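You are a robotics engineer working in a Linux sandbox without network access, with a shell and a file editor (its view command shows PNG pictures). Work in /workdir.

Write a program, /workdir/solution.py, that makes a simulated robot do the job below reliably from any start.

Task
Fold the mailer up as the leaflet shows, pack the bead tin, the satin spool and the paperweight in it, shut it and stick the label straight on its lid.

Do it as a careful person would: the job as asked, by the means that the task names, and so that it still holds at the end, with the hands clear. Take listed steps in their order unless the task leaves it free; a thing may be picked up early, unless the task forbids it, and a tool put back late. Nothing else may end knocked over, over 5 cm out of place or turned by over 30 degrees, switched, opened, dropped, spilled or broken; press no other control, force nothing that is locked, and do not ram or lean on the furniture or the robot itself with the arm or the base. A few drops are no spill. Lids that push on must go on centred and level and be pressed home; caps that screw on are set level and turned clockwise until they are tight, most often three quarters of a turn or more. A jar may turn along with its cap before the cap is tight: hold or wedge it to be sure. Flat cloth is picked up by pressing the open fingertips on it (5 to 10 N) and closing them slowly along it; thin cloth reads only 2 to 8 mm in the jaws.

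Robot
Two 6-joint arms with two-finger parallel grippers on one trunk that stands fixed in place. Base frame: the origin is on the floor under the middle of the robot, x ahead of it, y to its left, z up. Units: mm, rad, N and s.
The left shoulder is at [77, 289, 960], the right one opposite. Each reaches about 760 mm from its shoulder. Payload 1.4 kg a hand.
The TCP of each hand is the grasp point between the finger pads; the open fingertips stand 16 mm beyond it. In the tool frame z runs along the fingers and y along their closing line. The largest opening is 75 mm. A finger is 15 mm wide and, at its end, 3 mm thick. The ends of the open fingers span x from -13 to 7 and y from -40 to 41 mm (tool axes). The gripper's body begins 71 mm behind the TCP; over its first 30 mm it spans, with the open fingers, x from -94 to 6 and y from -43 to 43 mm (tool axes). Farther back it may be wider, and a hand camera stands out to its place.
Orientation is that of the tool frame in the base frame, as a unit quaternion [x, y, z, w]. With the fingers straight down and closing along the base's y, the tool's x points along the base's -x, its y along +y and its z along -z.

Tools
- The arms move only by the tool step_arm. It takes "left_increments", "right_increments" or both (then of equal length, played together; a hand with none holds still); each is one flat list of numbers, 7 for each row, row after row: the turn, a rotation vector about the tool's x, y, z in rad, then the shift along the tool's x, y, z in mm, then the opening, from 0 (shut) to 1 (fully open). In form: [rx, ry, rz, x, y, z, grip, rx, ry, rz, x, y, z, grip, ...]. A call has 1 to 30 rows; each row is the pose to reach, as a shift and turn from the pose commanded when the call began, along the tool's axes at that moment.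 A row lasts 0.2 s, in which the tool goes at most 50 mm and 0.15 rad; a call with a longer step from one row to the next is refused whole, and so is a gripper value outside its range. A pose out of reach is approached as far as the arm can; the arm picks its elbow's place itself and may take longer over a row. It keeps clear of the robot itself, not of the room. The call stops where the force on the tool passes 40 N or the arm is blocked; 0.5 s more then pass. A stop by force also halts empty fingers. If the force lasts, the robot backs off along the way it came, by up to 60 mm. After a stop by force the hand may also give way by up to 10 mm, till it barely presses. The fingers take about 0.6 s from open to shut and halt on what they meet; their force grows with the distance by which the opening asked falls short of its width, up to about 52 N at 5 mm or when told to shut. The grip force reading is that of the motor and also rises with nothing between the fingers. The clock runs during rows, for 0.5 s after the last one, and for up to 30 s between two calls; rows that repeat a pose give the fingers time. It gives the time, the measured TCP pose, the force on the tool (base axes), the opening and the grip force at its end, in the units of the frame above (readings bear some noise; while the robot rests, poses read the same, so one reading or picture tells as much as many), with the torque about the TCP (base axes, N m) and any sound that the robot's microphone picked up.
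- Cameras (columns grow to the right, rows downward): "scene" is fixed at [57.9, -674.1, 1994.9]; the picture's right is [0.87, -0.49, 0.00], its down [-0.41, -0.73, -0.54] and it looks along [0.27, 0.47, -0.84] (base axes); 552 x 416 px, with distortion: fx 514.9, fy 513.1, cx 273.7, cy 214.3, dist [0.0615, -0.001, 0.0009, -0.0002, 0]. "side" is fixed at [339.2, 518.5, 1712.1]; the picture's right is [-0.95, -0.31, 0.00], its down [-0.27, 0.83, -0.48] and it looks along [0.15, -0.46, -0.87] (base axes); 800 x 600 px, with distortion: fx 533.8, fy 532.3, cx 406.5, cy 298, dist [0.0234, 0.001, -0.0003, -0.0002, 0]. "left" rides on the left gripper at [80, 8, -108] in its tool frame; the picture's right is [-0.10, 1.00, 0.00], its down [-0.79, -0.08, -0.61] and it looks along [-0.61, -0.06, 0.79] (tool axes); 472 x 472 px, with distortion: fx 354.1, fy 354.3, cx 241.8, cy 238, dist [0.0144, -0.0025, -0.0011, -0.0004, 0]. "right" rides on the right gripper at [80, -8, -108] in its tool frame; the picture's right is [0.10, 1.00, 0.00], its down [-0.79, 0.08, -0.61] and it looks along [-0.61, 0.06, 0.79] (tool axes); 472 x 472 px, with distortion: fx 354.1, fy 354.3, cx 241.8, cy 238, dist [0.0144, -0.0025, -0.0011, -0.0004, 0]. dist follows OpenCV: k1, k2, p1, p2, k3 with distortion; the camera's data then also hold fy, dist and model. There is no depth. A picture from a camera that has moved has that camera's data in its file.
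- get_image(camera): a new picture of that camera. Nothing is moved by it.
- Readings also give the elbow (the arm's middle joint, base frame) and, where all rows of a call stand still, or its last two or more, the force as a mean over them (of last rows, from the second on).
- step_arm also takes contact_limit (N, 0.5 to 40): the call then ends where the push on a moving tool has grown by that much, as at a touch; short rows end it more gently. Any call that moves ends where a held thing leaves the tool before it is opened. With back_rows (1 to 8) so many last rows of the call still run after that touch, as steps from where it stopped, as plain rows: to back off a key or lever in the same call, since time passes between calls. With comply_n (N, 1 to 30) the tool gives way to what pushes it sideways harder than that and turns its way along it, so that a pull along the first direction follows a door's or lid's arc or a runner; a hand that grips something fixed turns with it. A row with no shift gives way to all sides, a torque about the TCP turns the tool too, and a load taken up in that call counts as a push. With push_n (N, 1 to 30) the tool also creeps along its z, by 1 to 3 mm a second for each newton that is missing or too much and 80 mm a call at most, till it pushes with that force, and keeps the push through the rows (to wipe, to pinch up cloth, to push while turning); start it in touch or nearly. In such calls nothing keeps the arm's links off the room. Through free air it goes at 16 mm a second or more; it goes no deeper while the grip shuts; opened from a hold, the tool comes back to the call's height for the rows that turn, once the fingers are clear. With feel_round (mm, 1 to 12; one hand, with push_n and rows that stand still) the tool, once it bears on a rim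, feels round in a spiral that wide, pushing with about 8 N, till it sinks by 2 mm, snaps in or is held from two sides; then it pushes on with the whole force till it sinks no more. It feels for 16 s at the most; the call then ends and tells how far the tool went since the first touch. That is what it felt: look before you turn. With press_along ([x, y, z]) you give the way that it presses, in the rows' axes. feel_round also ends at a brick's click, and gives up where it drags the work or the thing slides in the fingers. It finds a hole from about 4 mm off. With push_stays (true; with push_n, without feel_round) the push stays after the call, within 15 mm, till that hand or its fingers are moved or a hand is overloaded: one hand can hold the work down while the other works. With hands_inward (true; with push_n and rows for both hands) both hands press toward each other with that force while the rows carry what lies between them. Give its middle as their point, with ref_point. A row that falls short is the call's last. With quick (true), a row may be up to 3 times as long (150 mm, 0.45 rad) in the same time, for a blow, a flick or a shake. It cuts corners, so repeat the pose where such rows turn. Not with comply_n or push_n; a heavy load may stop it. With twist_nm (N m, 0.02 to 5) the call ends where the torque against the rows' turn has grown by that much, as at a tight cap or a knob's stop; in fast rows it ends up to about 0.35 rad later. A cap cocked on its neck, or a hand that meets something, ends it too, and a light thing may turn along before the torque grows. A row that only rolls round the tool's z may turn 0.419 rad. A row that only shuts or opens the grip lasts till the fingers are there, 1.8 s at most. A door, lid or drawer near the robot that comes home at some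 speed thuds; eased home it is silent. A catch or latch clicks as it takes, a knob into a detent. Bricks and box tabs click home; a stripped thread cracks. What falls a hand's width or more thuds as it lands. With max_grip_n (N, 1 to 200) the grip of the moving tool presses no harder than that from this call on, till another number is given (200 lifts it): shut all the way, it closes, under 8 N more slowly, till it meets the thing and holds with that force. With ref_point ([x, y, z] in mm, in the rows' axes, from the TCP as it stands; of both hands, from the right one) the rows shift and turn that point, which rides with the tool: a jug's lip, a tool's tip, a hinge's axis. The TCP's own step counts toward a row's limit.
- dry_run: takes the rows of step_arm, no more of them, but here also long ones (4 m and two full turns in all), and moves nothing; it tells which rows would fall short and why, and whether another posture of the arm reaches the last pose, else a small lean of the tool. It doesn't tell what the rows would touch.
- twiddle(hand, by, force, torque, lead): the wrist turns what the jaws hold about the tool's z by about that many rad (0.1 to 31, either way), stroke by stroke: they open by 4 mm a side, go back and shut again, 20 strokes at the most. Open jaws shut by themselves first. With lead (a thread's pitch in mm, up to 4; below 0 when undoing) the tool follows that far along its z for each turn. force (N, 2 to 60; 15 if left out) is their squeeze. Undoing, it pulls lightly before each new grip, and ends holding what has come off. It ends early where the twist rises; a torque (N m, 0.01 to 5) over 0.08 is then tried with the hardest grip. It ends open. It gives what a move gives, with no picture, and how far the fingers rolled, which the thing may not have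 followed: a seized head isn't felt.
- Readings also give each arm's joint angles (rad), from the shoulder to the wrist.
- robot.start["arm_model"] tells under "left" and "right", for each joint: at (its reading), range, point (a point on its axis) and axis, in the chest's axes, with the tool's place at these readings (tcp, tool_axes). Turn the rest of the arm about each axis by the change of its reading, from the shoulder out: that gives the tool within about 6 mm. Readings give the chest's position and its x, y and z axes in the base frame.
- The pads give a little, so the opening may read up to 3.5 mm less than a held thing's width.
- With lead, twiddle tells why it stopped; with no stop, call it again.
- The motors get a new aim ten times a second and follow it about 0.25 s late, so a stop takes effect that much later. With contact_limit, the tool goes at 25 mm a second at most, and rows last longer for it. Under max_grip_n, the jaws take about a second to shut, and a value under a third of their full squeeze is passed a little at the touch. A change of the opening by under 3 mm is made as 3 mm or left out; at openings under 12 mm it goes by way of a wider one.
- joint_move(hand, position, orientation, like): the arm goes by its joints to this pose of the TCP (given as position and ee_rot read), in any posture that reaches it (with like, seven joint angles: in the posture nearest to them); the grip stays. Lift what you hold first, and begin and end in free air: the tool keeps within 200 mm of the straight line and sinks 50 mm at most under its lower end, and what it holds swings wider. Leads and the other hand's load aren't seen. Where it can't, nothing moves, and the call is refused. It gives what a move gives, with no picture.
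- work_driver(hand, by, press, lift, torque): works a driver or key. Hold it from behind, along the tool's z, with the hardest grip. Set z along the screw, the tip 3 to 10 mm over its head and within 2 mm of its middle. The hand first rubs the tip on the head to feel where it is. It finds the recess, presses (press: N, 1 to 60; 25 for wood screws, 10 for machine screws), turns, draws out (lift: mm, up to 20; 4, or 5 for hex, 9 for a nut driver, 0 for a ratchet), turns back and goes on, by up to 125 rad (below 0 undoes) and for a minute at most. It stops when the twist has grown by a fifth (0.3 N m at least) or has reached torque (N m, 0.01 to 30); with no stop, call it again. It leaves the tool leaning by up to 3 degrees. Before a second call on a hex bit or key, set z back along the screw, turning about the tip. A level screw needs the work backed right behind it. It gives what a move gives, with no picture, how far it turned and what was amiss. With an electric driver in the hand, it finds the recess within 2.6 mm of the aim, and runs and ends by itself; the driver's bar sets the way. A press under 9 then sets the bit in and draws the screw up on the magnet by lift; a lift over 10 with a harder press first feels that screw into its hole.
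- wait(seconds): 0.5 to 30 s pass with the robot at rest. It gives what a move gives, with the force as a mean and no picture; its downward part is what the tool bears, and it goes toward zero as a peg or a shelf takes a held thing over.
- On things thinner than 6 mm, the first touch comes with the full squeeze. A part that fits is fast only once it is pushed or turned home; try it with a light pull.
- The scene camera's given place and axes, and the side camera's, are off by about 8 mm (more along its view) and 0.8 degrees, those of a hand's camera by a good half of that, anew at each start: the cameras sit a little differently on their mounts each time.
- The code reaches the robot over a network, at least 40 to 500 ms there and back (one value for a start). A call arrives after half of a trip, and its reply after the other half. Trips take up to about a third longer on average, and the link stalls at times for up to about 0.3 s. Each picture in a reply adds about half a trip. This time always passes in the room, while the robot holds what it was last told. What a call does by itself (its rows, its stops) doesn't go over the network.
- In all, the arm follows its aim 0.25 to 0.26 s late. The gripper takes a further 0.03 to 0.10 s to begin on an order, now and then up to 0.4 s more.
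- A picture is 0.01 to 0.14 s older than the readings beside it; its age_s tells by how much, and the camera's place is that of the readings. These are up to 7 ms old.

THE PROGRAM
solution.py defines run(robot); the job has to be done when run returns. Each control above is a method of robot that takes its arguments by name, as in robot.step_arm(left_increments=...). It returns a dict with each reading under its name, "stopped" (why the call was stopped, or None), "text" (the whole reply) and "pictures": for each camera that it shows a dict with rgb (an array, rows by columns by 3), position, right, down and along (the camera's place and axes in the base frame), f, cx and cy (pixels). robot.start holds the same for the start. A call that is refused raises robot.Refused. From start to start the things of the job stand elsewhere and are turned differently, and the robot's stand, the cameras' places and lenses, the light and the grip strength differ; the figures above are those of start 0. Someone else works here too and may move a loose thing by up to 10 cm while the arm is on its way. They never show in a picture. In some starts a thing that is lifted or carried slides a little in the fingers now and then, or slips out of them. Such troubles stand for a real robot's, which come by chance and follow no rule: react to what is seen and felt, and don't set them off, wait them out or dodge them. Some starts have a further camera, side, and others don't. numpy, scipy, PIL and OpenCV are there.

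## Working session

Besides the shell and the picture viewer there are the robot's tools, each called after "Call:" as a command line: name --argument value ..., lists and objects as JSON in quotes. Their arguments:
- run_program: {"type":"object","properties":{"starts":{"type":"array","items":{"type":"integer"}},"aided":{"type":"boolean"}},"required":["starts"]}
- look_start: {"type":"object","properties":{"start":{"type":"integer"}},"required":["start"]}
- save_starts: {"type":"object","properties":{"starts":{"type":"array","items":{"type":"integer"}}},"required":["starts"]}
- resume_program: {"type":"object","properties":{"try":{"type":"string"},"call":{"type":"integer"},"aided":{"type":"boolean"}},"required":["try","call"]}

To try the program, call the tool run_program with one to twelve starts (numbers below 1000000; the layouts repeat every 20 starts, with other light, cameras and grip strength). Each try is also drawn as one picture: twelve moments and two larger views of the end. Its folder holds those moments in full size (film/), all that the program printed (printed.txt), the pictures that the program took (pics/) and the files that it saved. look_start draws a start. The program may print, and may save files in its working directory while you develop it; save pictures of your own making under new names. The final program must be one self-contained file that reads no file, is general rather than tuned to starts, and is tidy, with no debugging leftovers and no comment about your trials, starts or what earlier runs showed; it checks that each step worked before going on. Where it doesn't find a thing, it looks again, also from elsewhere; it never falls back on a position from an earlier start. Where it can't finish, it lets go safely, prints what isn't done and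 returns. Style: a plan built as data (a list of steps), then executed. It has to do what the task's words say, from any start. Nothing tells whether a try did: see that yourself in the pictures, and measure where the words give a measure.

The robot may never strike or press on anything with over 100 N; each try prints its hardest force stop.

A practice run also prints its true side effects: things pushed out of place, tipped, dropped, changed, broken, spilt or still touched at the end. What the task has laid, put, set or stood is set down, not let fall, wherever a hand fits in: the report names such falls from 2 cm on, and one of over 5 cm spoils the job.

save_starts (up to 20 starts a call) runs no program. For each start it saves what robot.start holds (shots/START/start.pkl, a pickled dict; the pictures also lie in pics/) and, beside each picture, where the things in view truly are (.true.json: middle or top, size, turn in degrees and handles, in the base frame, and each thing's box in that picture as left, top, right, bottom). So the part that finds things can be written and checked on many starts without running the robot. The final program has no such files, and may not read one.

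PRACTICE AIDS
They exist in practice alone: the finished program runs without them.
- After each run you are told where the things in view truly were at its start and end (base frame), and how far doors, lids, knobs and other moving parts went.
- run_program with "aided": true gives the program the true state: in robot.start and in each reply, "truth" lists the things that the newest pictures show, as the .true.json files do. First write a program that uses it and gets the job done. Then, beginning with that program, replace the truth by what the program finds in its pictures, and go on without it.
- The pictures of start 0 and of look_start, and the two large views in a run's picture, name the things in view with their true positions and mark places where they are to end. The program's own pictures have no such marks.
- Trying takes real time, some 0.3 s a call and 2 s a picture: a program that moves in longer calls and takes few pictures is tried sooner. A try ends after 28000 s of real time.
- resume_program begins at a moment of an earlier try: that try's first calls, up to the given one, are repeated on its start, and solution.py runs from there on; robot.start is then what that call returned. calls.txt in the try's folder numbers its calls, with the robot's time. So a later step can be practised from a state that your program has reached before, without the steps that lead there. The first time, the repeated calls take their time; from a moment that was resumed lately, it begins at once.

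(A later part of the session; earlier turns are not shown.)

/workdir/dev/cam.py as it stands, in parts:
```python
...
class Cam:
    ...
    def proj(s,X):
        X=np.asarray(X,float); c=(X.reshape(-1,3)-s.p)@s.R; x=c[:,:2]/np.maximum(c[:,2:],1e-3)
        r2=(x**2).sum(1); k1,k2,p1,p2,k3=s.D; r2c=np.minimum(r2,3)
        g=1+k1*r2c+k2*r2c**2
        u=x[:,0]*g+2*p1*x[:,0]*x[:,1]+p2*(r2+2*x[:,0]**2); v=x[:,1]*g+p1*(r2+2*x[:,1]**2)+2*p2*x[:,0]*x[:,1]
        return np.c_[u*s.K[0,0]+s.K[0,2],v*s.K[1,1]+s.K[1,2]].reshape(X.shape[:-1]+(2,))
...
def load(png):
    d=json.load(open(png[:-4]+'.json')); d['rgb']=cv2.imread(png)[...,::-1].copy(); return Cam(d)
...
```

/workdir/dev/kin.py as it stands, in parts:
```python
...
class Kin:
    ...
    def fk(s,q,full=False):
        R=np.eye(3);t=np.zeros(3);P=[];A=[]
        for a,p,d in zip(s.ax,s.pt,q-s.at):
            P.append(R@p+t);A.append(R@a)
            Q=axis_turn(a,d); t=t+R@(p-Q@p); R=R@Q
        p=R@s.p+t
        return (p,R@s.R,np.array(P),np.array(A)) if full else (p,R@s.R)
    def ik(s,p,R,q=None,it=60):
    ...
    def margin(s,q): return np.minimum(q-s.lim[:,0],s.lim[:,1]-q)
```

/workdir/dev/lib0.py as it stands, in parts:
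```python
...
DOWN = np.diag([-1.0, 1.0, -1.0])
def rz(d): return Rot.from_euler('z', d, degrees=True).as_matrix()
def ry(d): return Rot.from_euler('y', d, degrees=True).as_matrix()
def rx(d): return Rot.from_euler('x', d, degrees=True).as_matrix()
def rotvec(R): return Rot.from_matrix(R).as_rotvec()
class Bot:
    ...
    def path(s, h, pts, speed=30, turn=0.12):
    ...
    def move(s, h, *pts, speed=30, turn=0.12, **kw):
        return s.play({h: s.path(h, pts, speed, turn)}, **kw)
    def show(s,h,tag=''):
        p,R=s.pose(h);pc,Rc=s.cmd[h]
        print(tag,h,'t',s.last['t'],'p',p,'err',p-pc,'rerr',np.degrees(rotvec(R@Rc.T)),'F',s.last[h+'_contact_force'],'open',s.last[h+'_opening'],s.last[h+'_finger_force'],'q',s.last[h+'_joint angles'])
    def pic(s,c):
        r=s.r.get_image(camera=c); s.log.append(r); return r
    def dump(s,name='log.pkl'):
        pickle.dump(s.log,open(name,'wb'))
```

View /workdir/v/m.jpg

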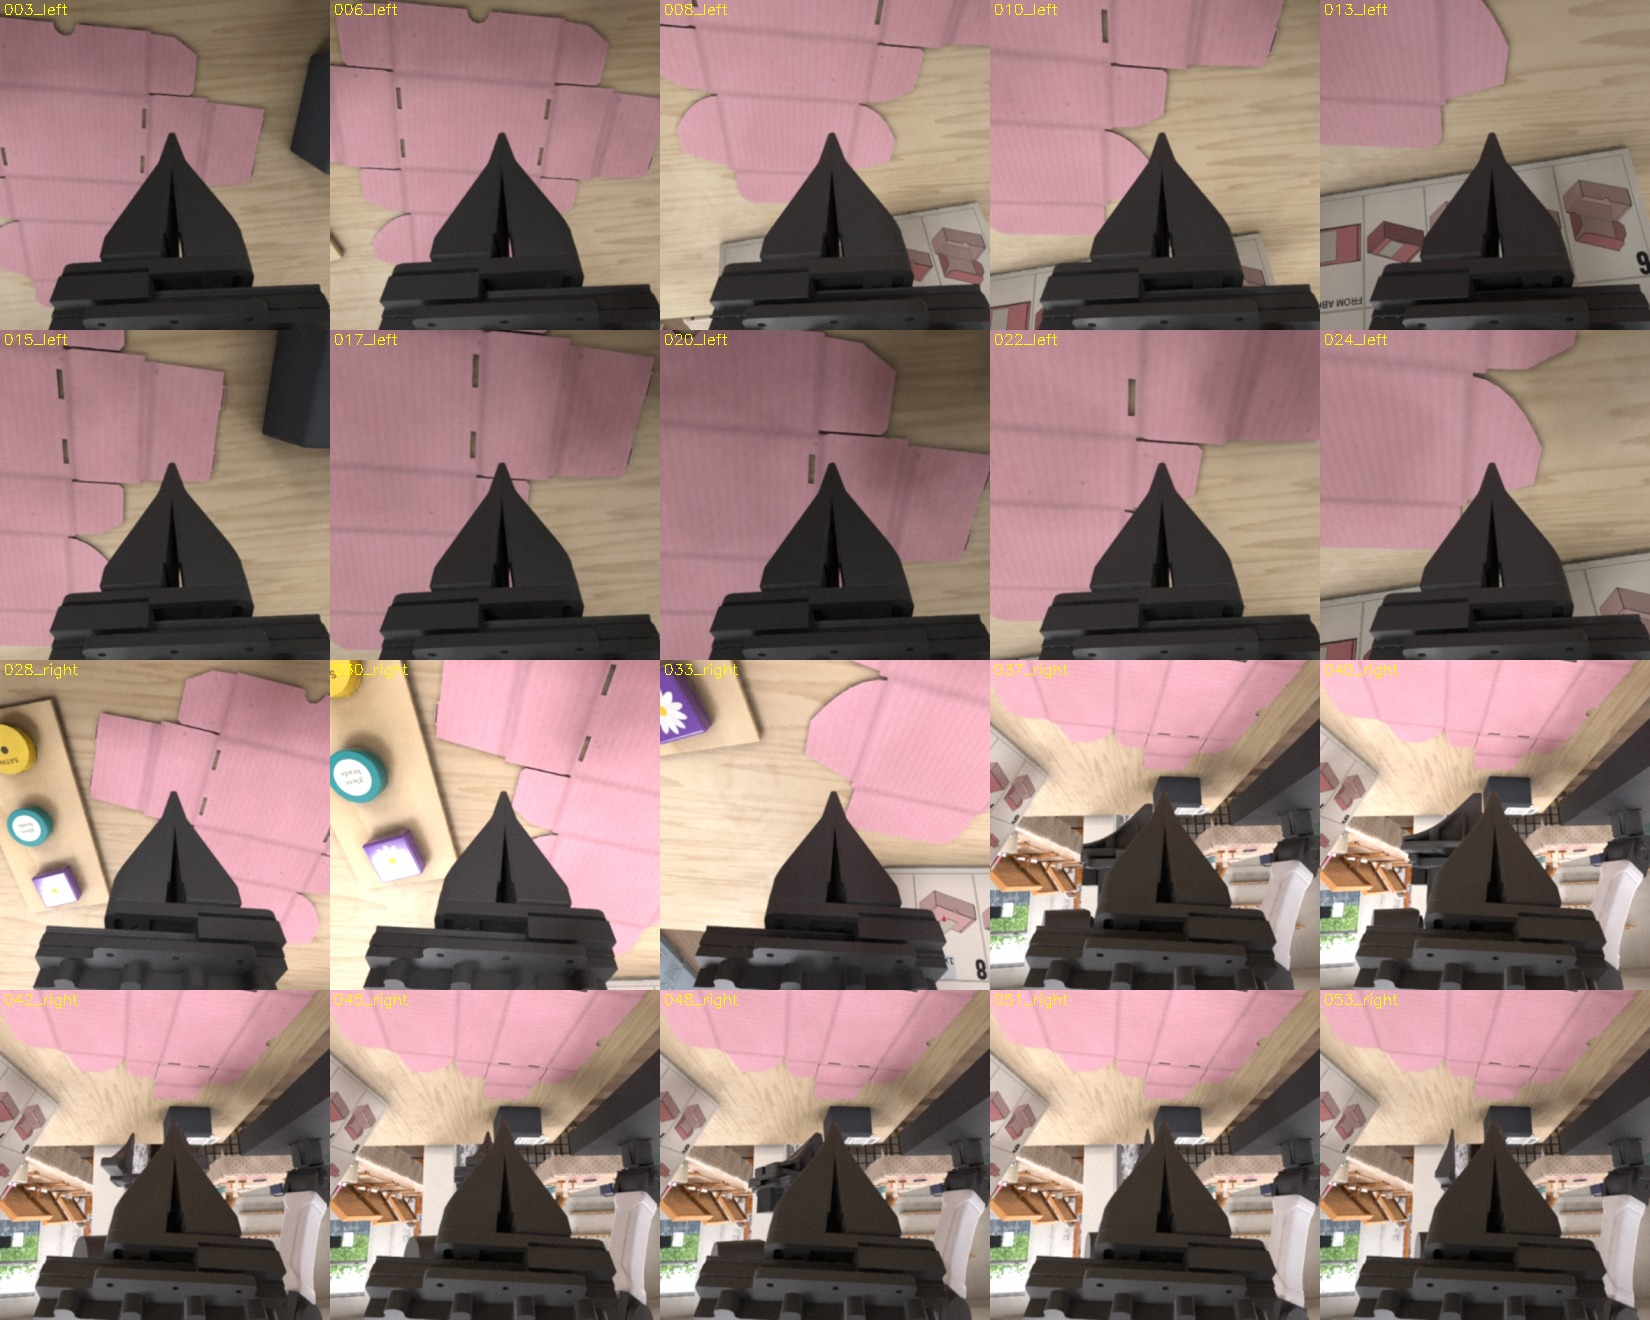

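```bash
cd /workdir; cat > t1.py <<'E'
import sys;sys.path.insert(0,'dev')
from cam import *;from lib0 import *
d='runs/004_start1/pics/'
c0=np.array([327,89,0]);R=rz(-9)
S=2.0
xs=np.arange(-140,300,1/S);ys=np.arange(-240,240,1/S)
X,Y=np.meshgrid(xs,ys,indexing='ij');P=np.stack([X,Y,X*0+742.2],-1)@R.T+c0
out=[]
for n in ['006_left','008_left','015_left','028_right']:
    c=load(d+n+'.png');uv=c.proj(P).astype(np.float32)
    im=cv2.remap(c.rgb,uv[...,0],uv[...,1],cv2.INTER_CUBIC)[...,::-1].copy()
    for x in (-117,-54,54,117): cv2.line(im,(0,int((x+140)*S)),(2000,int((x+140)*S)),(0,255,0),1)
    for y in (-158,-151.3,-88.3,88.3,151.3,158): cv2.line(im,(int((y+240)*S),0),(int((y+240)*S),2000),(0,255,0),1)
    out.append(im)
cv2.imwrite('v/m.jpg',np.vstack([np.hstack(out[:2]),np.hstack(out[2:])]))
E
python3 t1.py
```

```text
(no output)
```

View /workdir/v/m.jpg

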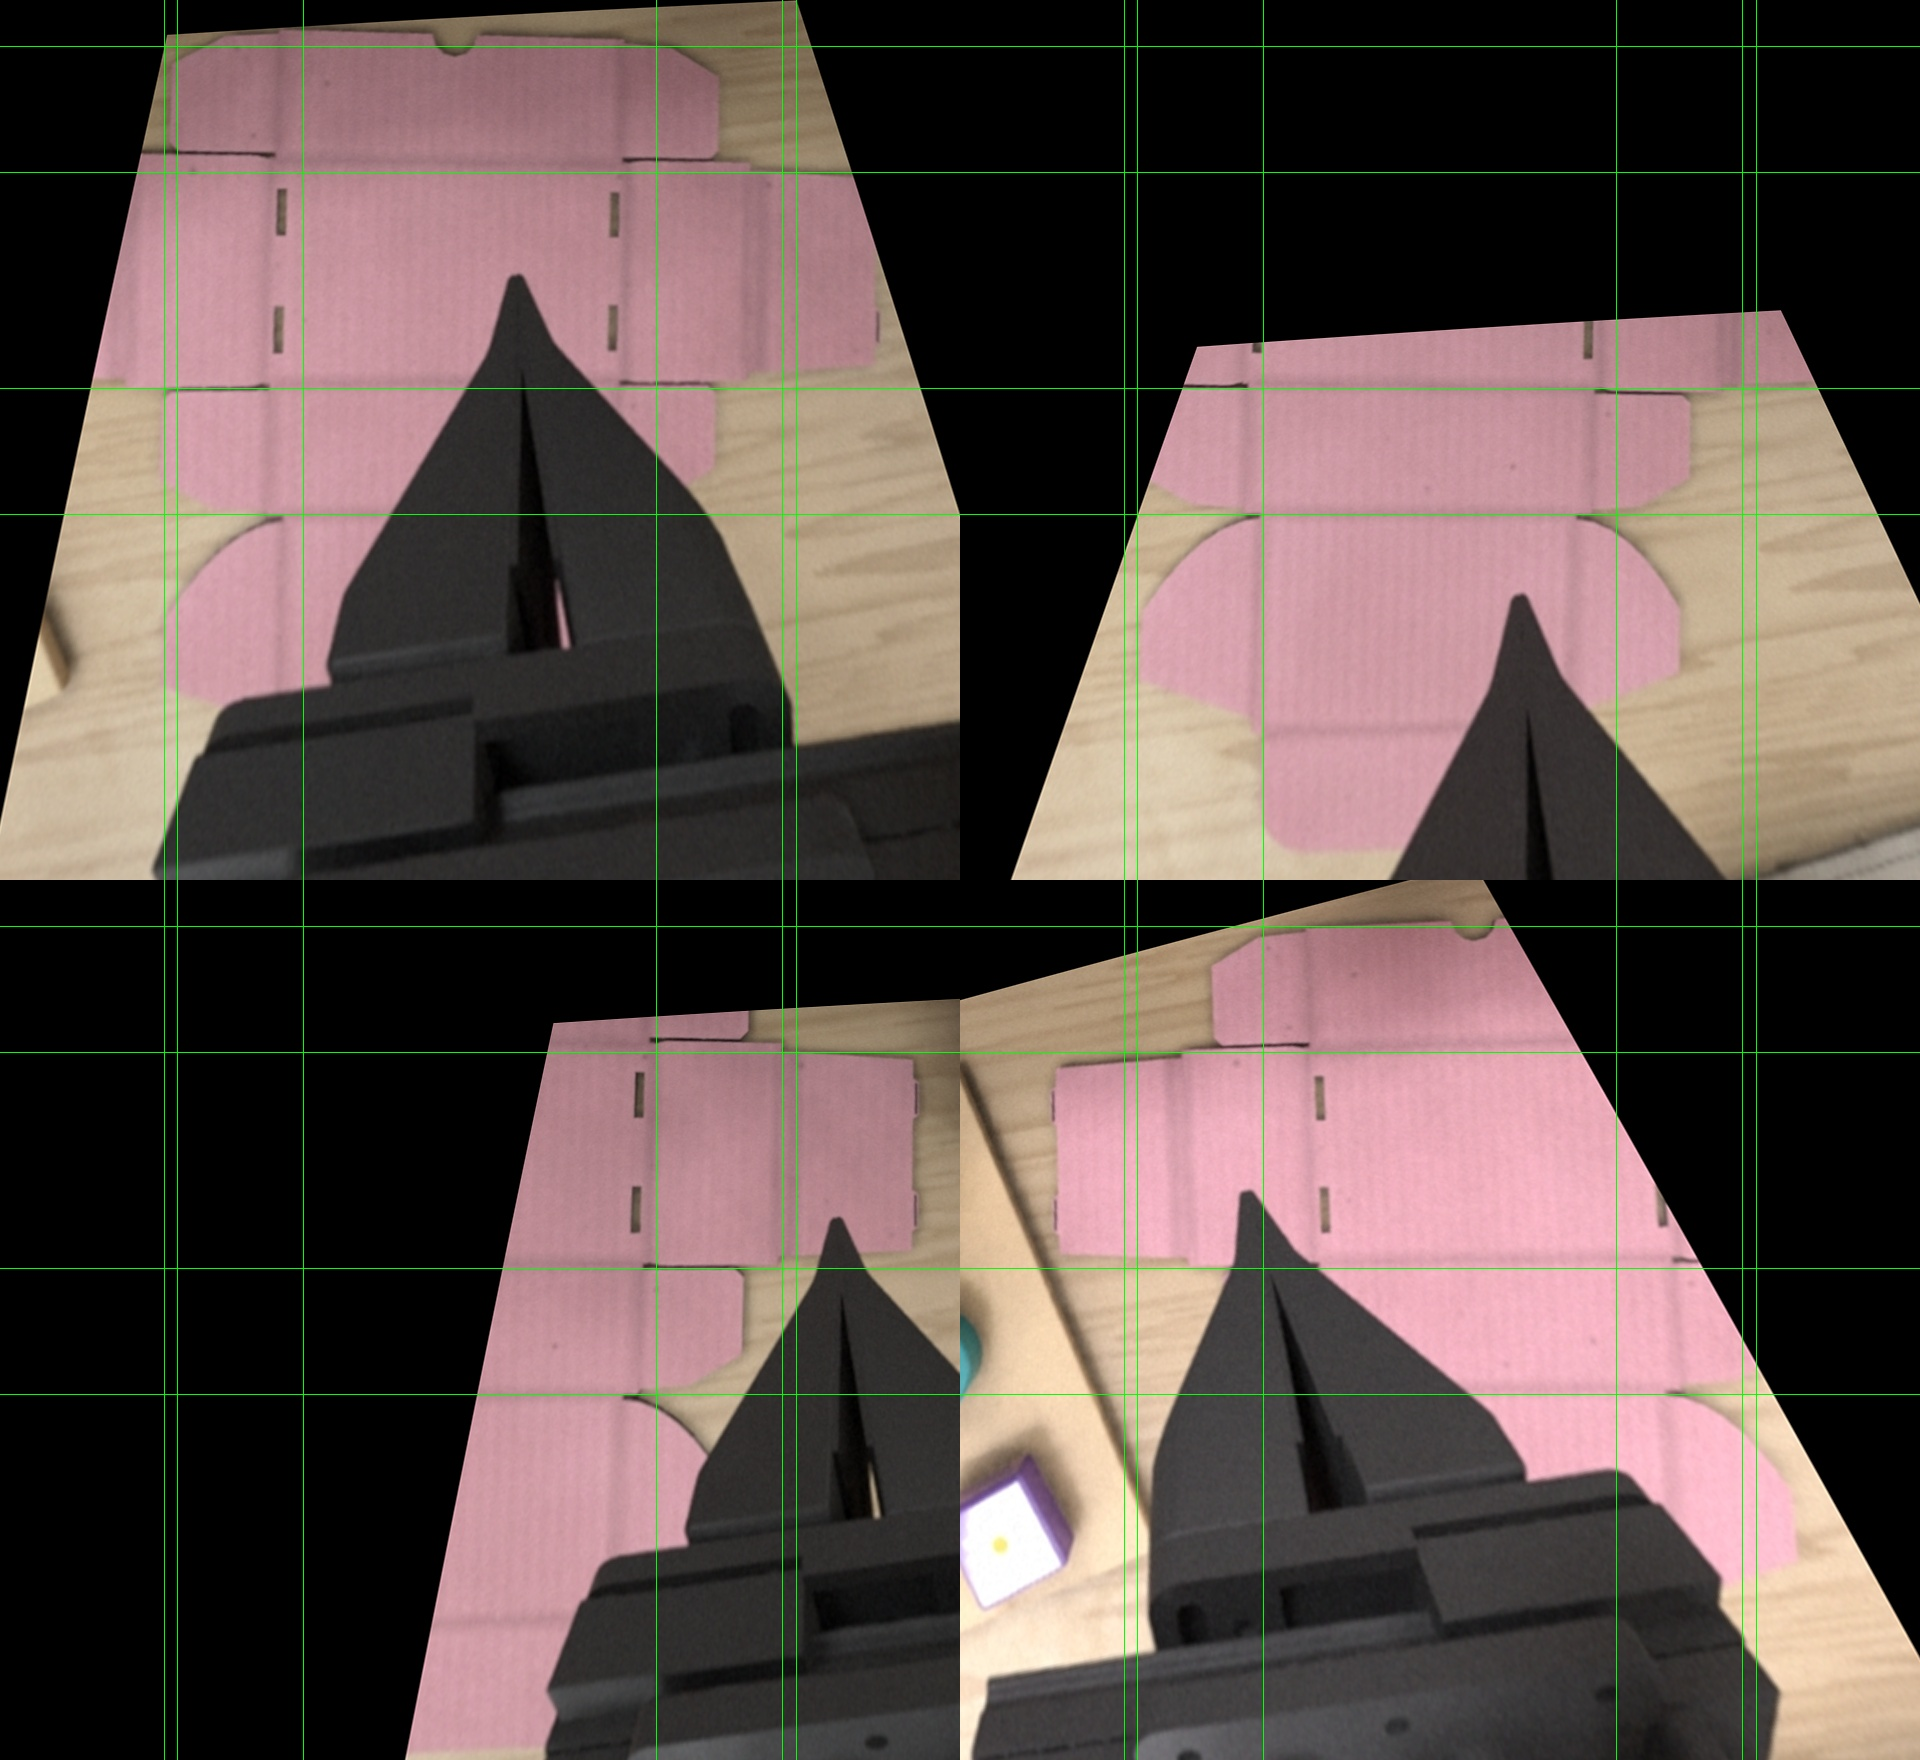

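```bash
cd /workdir; cat > t1.py <<'E'
import sys;sys.path.insert(0,'dev')
from cam import *;from lib0 import *
d='runs/004_start1/pics/'
out=[]
for n in ['006_left','024_left','030_right']:
    c=load(d+n+'.png');f=np.log(c.rgb.astype(np.float32)+4)
    k=f[...,0]+f[...,2]-2*f[...,1]; k2=f[...,2]-f[...,1]
    g=lambda k,a,b:np.repeat(np.clip((k-a)/(b-a)*255,0,255).astype(np.uint8)[...,None],3,2)
    out.append(np.vstack([c.rgb[:300,:,::-1],g(k,-.3,.7)[:300],g(k2,-.4,.3)[:300]]))
cv2.imwrite('v/m.jpg',cv2.resize(np.hstack(out),None,fx=1.2,fy=1.2))
E
python3 t1.py
```

```text
(no output)
```

View /workdir/v/m.jpg

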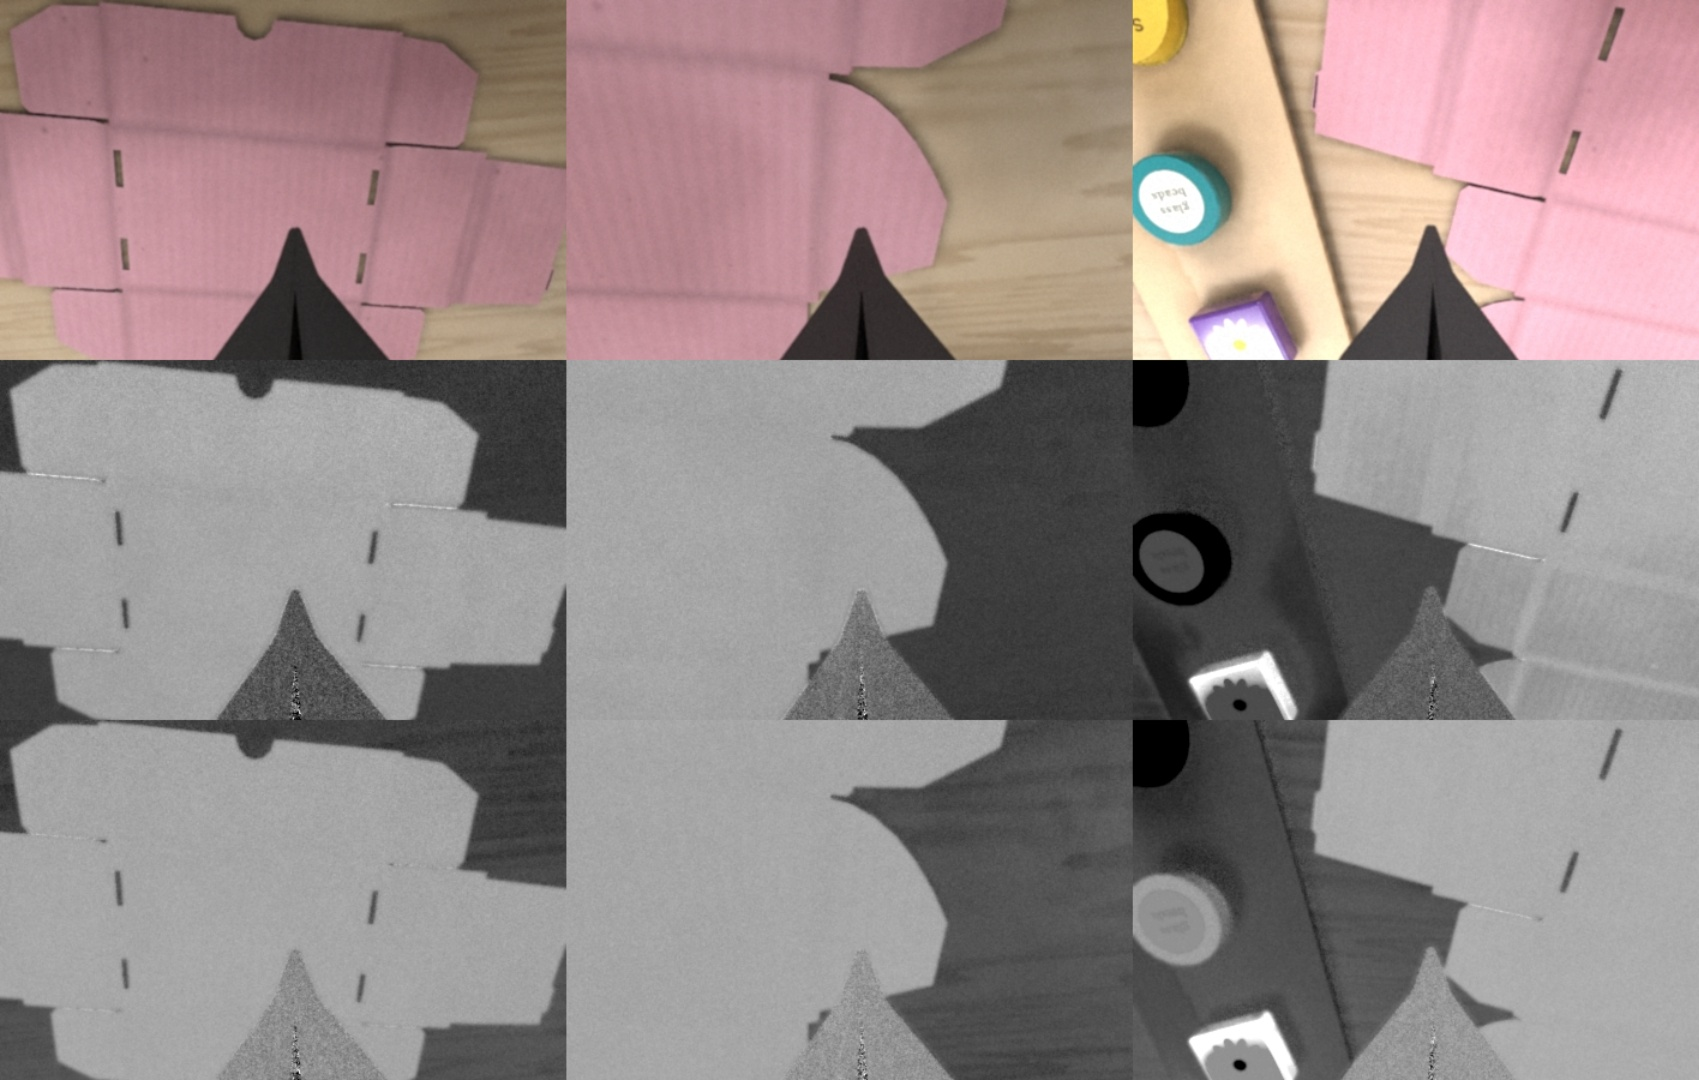

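```bash
cd /workdir; cat > fitshape.py <<'E'
import sys;sys.path.insert(0,'dev')
from cam import *;from lib0 import *
from scipy.optimize import least_squares
from scipy.ndimage import map_coordinates
import glob
P0=dict(H=117,r=11,yw=86,He=115,ye1=108,xe2=99,ye=133,xo=55,yo=151,xi=51,xi2=48,yi=215,yt=218,t0=19,t1=39,s0=18,s1=41,sa=79.3,sb=83.9,
 w0=119,w1=123,w2=131,w3=143,w4=165,wy=124,w5=196,w6=217,wy6=79,ty=74,ty2=72,tx=281,tx2=270,ty3=60)
def segs(p):
    class o:pass
    o.__dict__ ; g=type('g',(),p)
    S=[]
    def line(*pts):
        for a,b in zip(pts,pts[1:]): S.append((a,b))
    th=np.linspace(0,np.pi/2,4)
    line(*[(-g.H+g.r*np.cos(t),g.r*np.sin(t)) for t in th]); line((-g.H,g.r),(-g.H,g.yw))
    line((-g.He,g.yw+2),(-g.He,g.ye1),(-g.xe2,g.ye),(-61,g.ye))
    line((-g.xo,137),(-g.xo,g.yo)); line((-g.xi,160),(-g.xi2,g.yi),(-g.t1-2,g.yi)); line((-g.t1,g.yt),(-g.t0,g.yt)); line((-g.t0+3,g.yi),(g.t0-3,g.yi))
    line((g.t0,g.yt),(g.t1,g.yt));line((g.t1+2,g.yi),(g.xi2,g.yi),(g.xi,160)); line((g.xo,g.yo),(g.xo,137))
    line((61,g.ye),(g.xe2,g.ye),(g.He,g.ye1),(g.He,g.yw+6))
    line((g.w1,92),(g.w2,103),(g.w3,113),(g.w4,g.wy),(g.w5,g.wy),(g.w6,g.wy6))
    line((226,g.ty),(g.tx2,g.ty2),(g.tx,g.ty3),(g.tx,0))
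    for sg in (1,-1):
        a,b=sorted((sg*g.s0,sg*g.s1)); line((a,g.sa),(b,g.sa),(b,g.sb),(a,g.sb),(a,g.sa))
    return np.array(S,float)
N=[max(1,int(np.linalg.norm(b-a)/3)) for a,b in segs(P0)]
def samples(p):
    X=[];Nn=[]
    for (a,b),n in zip(segs(p),N):
        t=(np.arange(n)+1)/(n+1); d=(b-a)/np.linalg.norm(b-a)
        X.append(a+t[:,None]*(b-a)); Nn.append(np.tile([-d[1],d[0]],(n,1)))
    X=np.vstack(X);Nn=np.vstack(Nn)
    return np.vstack([X,X*[1,-1]]),np.vstack([Nn,Nn*[1,-1]])
# creases
CX=[];CN=[]
for x in(-54,54,117):
    for y in np.arange(-70,71,5): CX.append((x,y));CN.append((1,0))
for sg in(1,-1):
    for x in np.arange(-14,15,3): CX.append((x,sg*88.3));CN.append((0,1))
    for x in np.r_[65:110:5,-110:-65:5]: CX.append((x,sg*84.7));CN.append((0,1))
    for x in np.r_[130:210:5]: CX.append((x,sg*76.5));CN.append((0,1))
CX=np.array(CX,float);CN=np.array(CN,float)
d='runs/004_start1/pics/'
names=['003_left','006_left','008_left','010_left','013_left','015_left','017_left','020_left','024_left','028_right','030_right','033_right']
cams=[load(d+n+'.png') for n in names]
c0=np.array([327,89,742.2]);R0=rz(-9)
for c in cams:
    f=np.log(c.rgb.astype(np.float32)+4); c.k=f[...,0]+f[...,2]-2*f[...,1]; c.l=cv2.GaussianBlur(f.mean(2),(0,0),1.5)
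    c.bad=cv2.dilate(cv2.morphologyEx((c.rgb.max(2)<85).astype(np.uint8),cv2.MORPH_OPEN,np.ones((5,5))),np.ones((9,9)))
def pj(c,x,X):
    W=np.c_[X,np.zeros(len(X))]@R0.T+c0
    return c.proj((W-c.p)@Rot.from_rotvec(x[:3]/100).as_matrix().T+c.p+x[3:])
def match(c,x,X,Nn,rad,ridge=False):
    u=pj(c,x,X);v=pj(c,x,X+np.c_[Nn[:,1],-Nn[:,0]]*.5)-u;v/=np.linalg.norm(v,axis=1)[:,None];n=np.c_[-v[:,1],v[:,0]]
    n*=np.sign(((pj(c,x,X+Nn)-u)*n).sum(1))[:,None]
    t=np.arange(-rad,rad+.1,.5);G=u[:,None]+t[None,:,None]*n[:,None]
    f=lambda I,o=1,cv=0:map_coordinates(I,[G[...,1],G[...,0]],order=o,cval=cv)
    bad=f(c.bad,0,1)>0
    if ridge:
        I=f(c.l);g=np.zeros_like(I);g[:,8:-8]=(I[:,:-16]+I[:,16:])/2-I[:,8:-8];g[bad.any(1)]=0;thr=.02
    else:
        I=f(c.k);g=np.zeros_like(I);g[:,3:-3]=(I[:,:-6]-I[:,6:]);b=np.zeros_like(bad);b[:,3:-3]=bad[:,:-6]|bad[:,6:];g[b]=0;thr=.25
    j=np.argmax(g*(1-.3*abs(t)/rad),1);ok=g[np.arange(len(j)),j]>thr
    w=np.clip(g-.6*g[np.arange(len(j)),j][:,None],0,None)*(abs(t[None]-t[j][:,None])<3);tt=(w*t).sum(1)/(w.sum(1)+1e-9)
    return ok,u+tt[:,None]*n,n
xs=np.zeros((len(cams),6));p=dict(P0);keys=list(p)
X,Nn=samples(p)
for i,c in enumerate(cams):
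    best=None
    for dy in(-20,-8,8,20):
      for dx in (-10,0,10):
        x=np.array([0,0,0,dx,dy,0.])
        for rad in(30,20,12,8,5):
            ok,m,n=match(c,x,X,Nn,rad)
            x=least_squares(lambda x:np.r_[((pj(c,x,X[ok])-m[ok])*n[ok]).sum(1),x[:3]/3,x[3:]/8],x,loss='cauchy',f_scale=rad/4,max_nfev=8).x
        ok,m,n=match(c,x,X,Nn,3)
        if best is None or ok.sum()>best[0]:best=(ok.sum(),x)
    xs[i]=best[1];print(names[i],best)
for rad in(10,8,6,5,4,4):
    X,Nn=samples(p);M=[match(c,x,X,Nn,rad) for c,x in zip(cams,xs)];MC=[match(c,x,CX,CN,9,True) for c,x in zip(cams,xs)]
    def res(v):
        X,_=samples(dict(zip(keys,v)));r=[(v[:len(keys)]-list(P0.values()))/20]
        for c,x,(ok,m,n),(o2,m2,n2) in zip(cams,v[len(keys):].reshape(-1,6),M,MC):
            r+=[((pj(c,x,X[ok])-m[ok])*n[ok]).sum(1),((pj(c,x,CX[o2])-m2[o2])*n2[o2]).sum(1),x[:3]/10,x[3:]/20]
        return np.concatenate(r)
    s=least_squares(res,np.r_[list(p.values()),xs.ravel()],loss='cauchy',f_scale=1,max_nfev=10);p=dict(zip(keys,s.x));xs=s.x[len(keys):].reshape(-1,6)
    print(rad,np.median(abs(s.fun)),len(s.fun))
print({k:round(float(v),1) for k,v in p.items()});print(xs)
S=3.0;gx=np.arange(-125,295,1/S);gy=np.arange(-10,230,1/S);GX,GY=np.meshgrid(gx,gy,indexing='ij');G=np.c_[GX.ravel(),GY.ravel()]
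acc=0;ws=0
for c,x in zip(cams,xs):
  for sg in(1,-1):
    uv=pj(c,x,G*[1,sg]).reshape(GX.shape+(2,)).astype(np.float32)
    w=cv2.remap(1-c.bad.astype(np.float32),uv[...,0],uv[...,1],1)*(np.linalg.norm(np.gradient(uv,axis=0),axis=2)**3)
    acc=acc+cv2.remap(c.rgb,uv[...,0],uv[...,1],cv2.INTER_CUBIC)*w[...,None];ws=ws+w
im=(acc/(ws[...,None]+1e-9)).astype(np.uint8)[...,::-1].copy();im2=im.copy()
for a,b in segs(p): cv2.line(im2,(int((a[1]+10)*S),int((a[0]+125)*S)),(int((b[1]+10)*S),int((b[0]+125)*S)),(0,255,0),1)
cv2.imwrite('v/m.jpg',np.hstack([im,im2]))
E
time python3 fitshape.py
```

```text
003_left (np.int64(179), array([-4.7, -1.7, -1.1, -9.3,  6.2,  1.7]))
006_left (np.int64(243), array([-5.9, -0.4, -1.5, -8.4,  4.4,  3.5]))
008_left (np.int64(122), array([-3.9,  0.4, -2.3, -3. ,  4.1,  4.9]))
010_left (np.int64(115), array([-4.5, -0.8, -3.1, -3.5, 11.1,  2.6]))
013_left (np.int64(69), array([-0.5, 13.7, -2.8, 12.7,  6.1, 46.2]))
015_left (np.int64(124), array([-6.5,  0.2, -2. , -2.4, 17.1,  0.5]))
017_left (np.int64(106), array([ -3.8,  -2.3,  -2.1, -10.2,   4.3,   0. ]))
020_left (np.int64(75), array([-4.4,  0.3, -0.1, -5.8,  3. ,  2.1]))
024_left (np.int64(62), array([ 0.1,  9.4,  1.5,  7.3, -0.4, 24.4]))
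028_right (np.int64(159), array([  1.7, -10.6,   3.7, -28.3,  15. , -12.6]))
030_right (np.int64(66), array([ 5.2, -3.9,  3.3, -4.4,  0.1, -7.3]))
033_right (np.int64(83), array([ 2.6, -6.3,  4. , -1.5,  8.2, -7.9]))
10 0.4112599472136532 2476
8 0.2560648399434813 2470
6 0.2288676719326386 2432
5 0.2295729117478656 2526
4 0.2288919027253769 2526
4 0.2307251316997166 2518
{'H': 117.4, 'r': 10.8, 'yw': 86.7, 'He': 114.3, 'ye1': 108.6, 'xe2': 99.1, 'ye': 135.1, 'xo': 55.8, 'yo': 150.8, 'xi': 51.6, 'xi2': 48.6, 'yi': 219.4, 'yt': 222.0, 't0': 18.3, 't1': 38.5, 's0': 17.7, 's1': 38.8, 'sa': 79.9, 'sb': 83.5, 'w0': 119.0, 'w1': 122.2, 'w2': 129.4, 'w3': 138.7, 'w4': 162.8, 'wy': 131.0, 'w5': 196.1, 'w6': 214.9, 'wy6': 78.2, 'ty': 72.8, 'ty2': 72.5, 'tx': 278.5, 'tx2': 265.0, 'ty3': 58.1}
[[ -6.3  -1.5  -1.4  -8.2   9.3  -1.7]
 [ -6.8  -0.7  -1.9  -9.2   6.8   0.4]
 [ -5.5  -1.3  -2.3  -5.9   7.9  -0.1]
 [ -5.2  -2.7  -2.3  -6.8  10.5  -3.2]
 [ -3.   -1.2  -2.5  -3.8   5.3   2.7]
 [ -5.3  -2.9  -1.3  -9.9  10.8  -4.3]
 [ -6.3  -1.8  -1.7  -9.    8.6  -2.5]
 [ -6.3  -1.3  -1.5  -9.    6.3  -1.6]
 [ -4.7  -2.2  -2.7  -7.2   8.   -1.2]
 [  5.1  -5.9   3.4 -13.4   7.6 -12.9]
 [  4.1  -6.2   3.1  -8.8   5.7 -14.1]
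 [  3.4  -8.3   3.2  -3.4   8.4 -13.3]]
real	0m19.648s
user	0m26.884s
sys	0m0.551s
```

View /workdir/v/m.jpg

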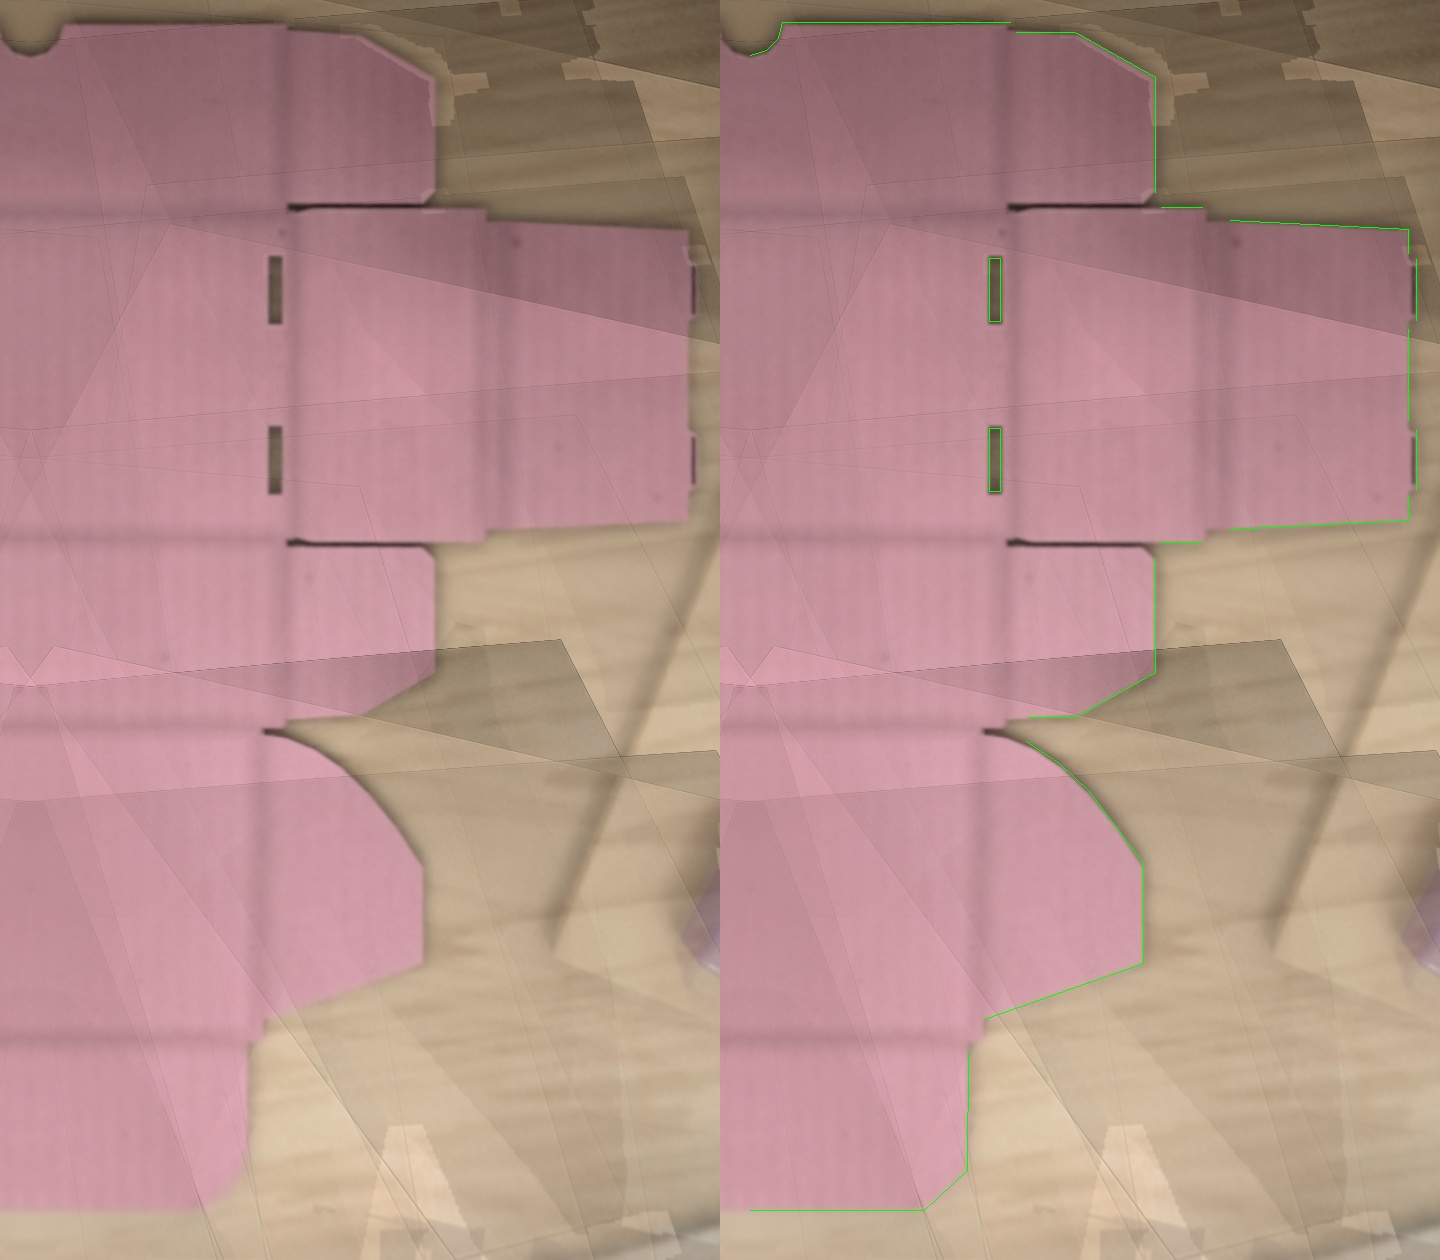

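```bash
cd /workdir; cat > t1.py <<'E'
import sys;sys.path.insert(0,'dev')
from cam import *;from lib0 import *
ims=[]
for s in range(20):
    d=pickle.load(open(f'shots/{s}/start.pkl','rb'))
    for h in('left','right'):
        c=Cam(d['pictures'][h]);p=np.array(d[h+'_position']);R=Rot.from_quat(d[h+'_ee_rot']).as_matrix()
        if s<8: print(s,h,R.T@(c.p-p),np.degrees(rotvec(R.T@c.R)),c.K[0,0],c.K[:2,2],d[h+'_opening'])
        uv=c.proj(np.array([[0,-39,16],[0,39,16]])@R.T+p)
        im=c.rgb[...,::-1].copy()
        for u in uv: cv2.circle(im,tuple(np.round(u).astype(int)),2,(0,255,0),-1)
        ims.append(im[150:270,100:400])
cv2.imwrite('v/m.jpg',np.vstack([np.hstack(ims[i:i+5]) for i in range(0,40,5)]))
E
python3 t1.py
```

```text
0 left [  80.4    8.3 -107. ] [-28.4 -31.3  91.9] 354.1 [241.8 238. ] 74.9
0 right [  79.9   -7.7 -108.2] [-30.5 -27.7  81.2] 354.1 [241.8 238. ] 74.9
1 left [  79.6    8.5 -107.1] [-28.4 -31.3  91.8] 354.1 [241.8 238. ] 75.0
1 right [  79.6   -7.2 -107.9] [-30.6 -27.7  81.2] 354.1 [241.8 238. ] 75.0
2 left [  79.2    7.8 -106.9] [-28.5 -31.5  91.7] 354.1 [241.8 238. ] 75.2
2 right [  79.6   -7.9 -107.8] [-30.6 -27.9  81.1] 354.1 [241.8 238. ] 75.2
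3 left [  79.2    8.2 -106.8] [-28.5 -31.3  91.7] 354.1 [241.8 238. ] 74.9
3 right [  79.3   -7.8 -107.9] [-30.6 -27.7  81. ] 354.1 [241.8 238. ] 74.9
4 left [  79.4    7.1 -107.1] [-28.3 -31.3  91.7] 354.1 [241.8 238. ] 74.9
4 right [  79.7   -8.6 -108.1] [-30.4 -27.6  81.1] 354.1 [241.8 238. ] 74.9
5 left [  79.4    7.4 -106.7] [-28.5 -31.2  91.7] 354.1 [241.8 238. ] 75.0
5 right [  79.4   -8.  -108. ] [-30.6 -27.6  81. ] 354.1 [241.8 238. ] 75.0
6 left [  79.5    7.6 -106.8] [-28.4 -31.4  91.8] 354.1 [241.8 238. ] 74.9
6 right [  79.6   -8.  -107.5] [-30.7 -27.7  81.2] 354.1 [241.8 238. ] 74.9
7 left [  79.8    8.5 -106.8] [-28.4 -31.4  91.8] 354.1 [241.8 238. ] 75.0
7 right [  79.4   -7.5 -108. ] [-30.5 -27.7  81.1] 354.1 [241.8 238. ] 75.0
```

View /workdir/v/m.jpg

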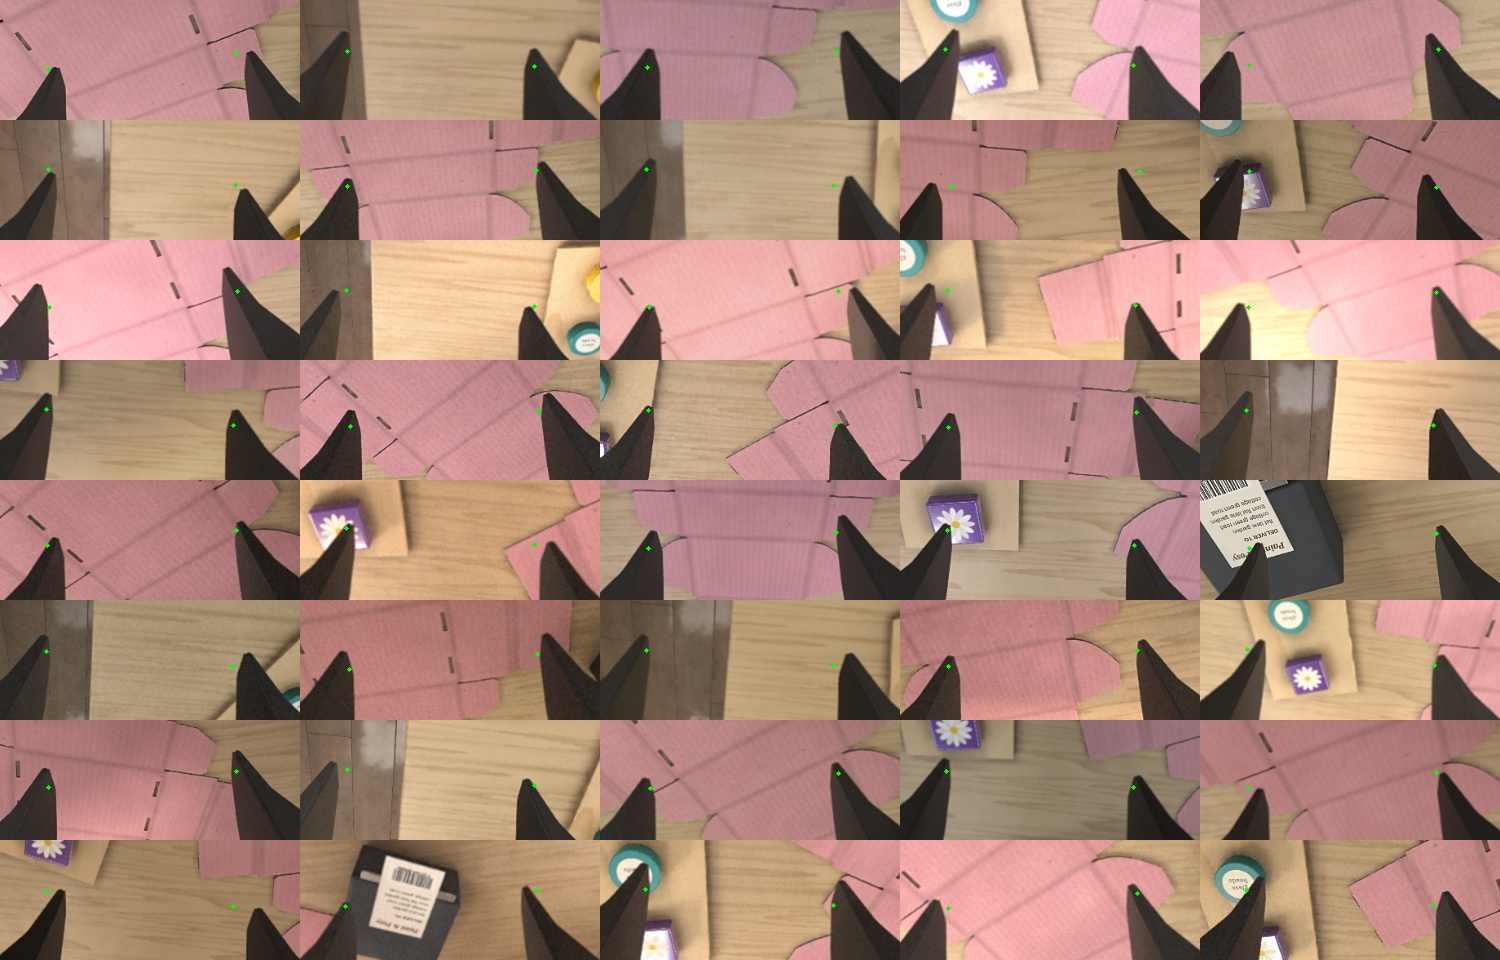

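```bash
cd /workdir; cat > dev/e1.py <<'E'
def run(robot):
    b=Bot(robot); rng=np.random.default_rng(1)
    K={h:Kin(robot.start,h) for h in('left','right')}
    Q={h:K[h].at.copy() for h in K}
    m=robot.start['truth'][0]; c=np.array(m['centre'],float)
    def goto(h,p,R,g=0,q=None):
        k=K[h]
        if q is None: q,n=k.ik(np.array(p,float),R,Q[h]); assert n<1e-3 and k.margin(q).min()>0.05,(p,q)
        pts=[]
        for t in np.linspace(0,1,8)[1:]: pts.append((*k.fk(Q[h]+(q-Q[h])*t),g))
        Q[h]=q; b.move(h,*pts,speed=40,turn=.14)
    park={'left':(300,450,980),'right':(300,-450,980)}
    for h,o in(('left','right'),('right','left')):
        goto(o,park[o],DOWN); n=0
        while n<22:
            R=rz(rng.uniform(-100,100))@ry(rng.uniform(-10,35))@rx(rng.uniform(-20,20))@DOWN
            look=R@np.array([-.35,0,.94]); tgt=c+[rng.uniform(-40,120),rng.uniform(-100,100),0]
            p=tgt-look*rng.uniform(230,330)-R@[80,0,-108]
            q,e=K[h].ik(p,R)
            if e>1e-3 or K[h].margin(q).min()<.12 or p[2]<840 or p[0]<280 or p[0]>560 or abs(p[1]-c[1])>220: continue
            if min(K[h].fk(Q[h]+(q-Q[h])*t)[0][2] for t in np.linspace(0,1,8))<835: continue
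            goto(h,p,R,0 if n else 1,q); b.show(h); b.pic(h); n+=1
    goto('right',[400,-90,900],rz(90)@ry(-50)@rx(0)@DOWN,1)
    for R,g in ((DOWN,0),(rz(-90)@DOWN,1),(rz(-90)@DOWN,0),(rz(-45)@DOWN,0),(rz(90)@DOWN,0),(rz(90)@DOWN,1)):
        goto('left',[400,110,790],R,g);b.move('left',(None,),(None,),(None,)); b.show('left'); b.pic('right')
    b.dump()
E
cat dev/lib0.py dev/kin.py dev/e1.py > solution.py
```

```text
(no output)
```

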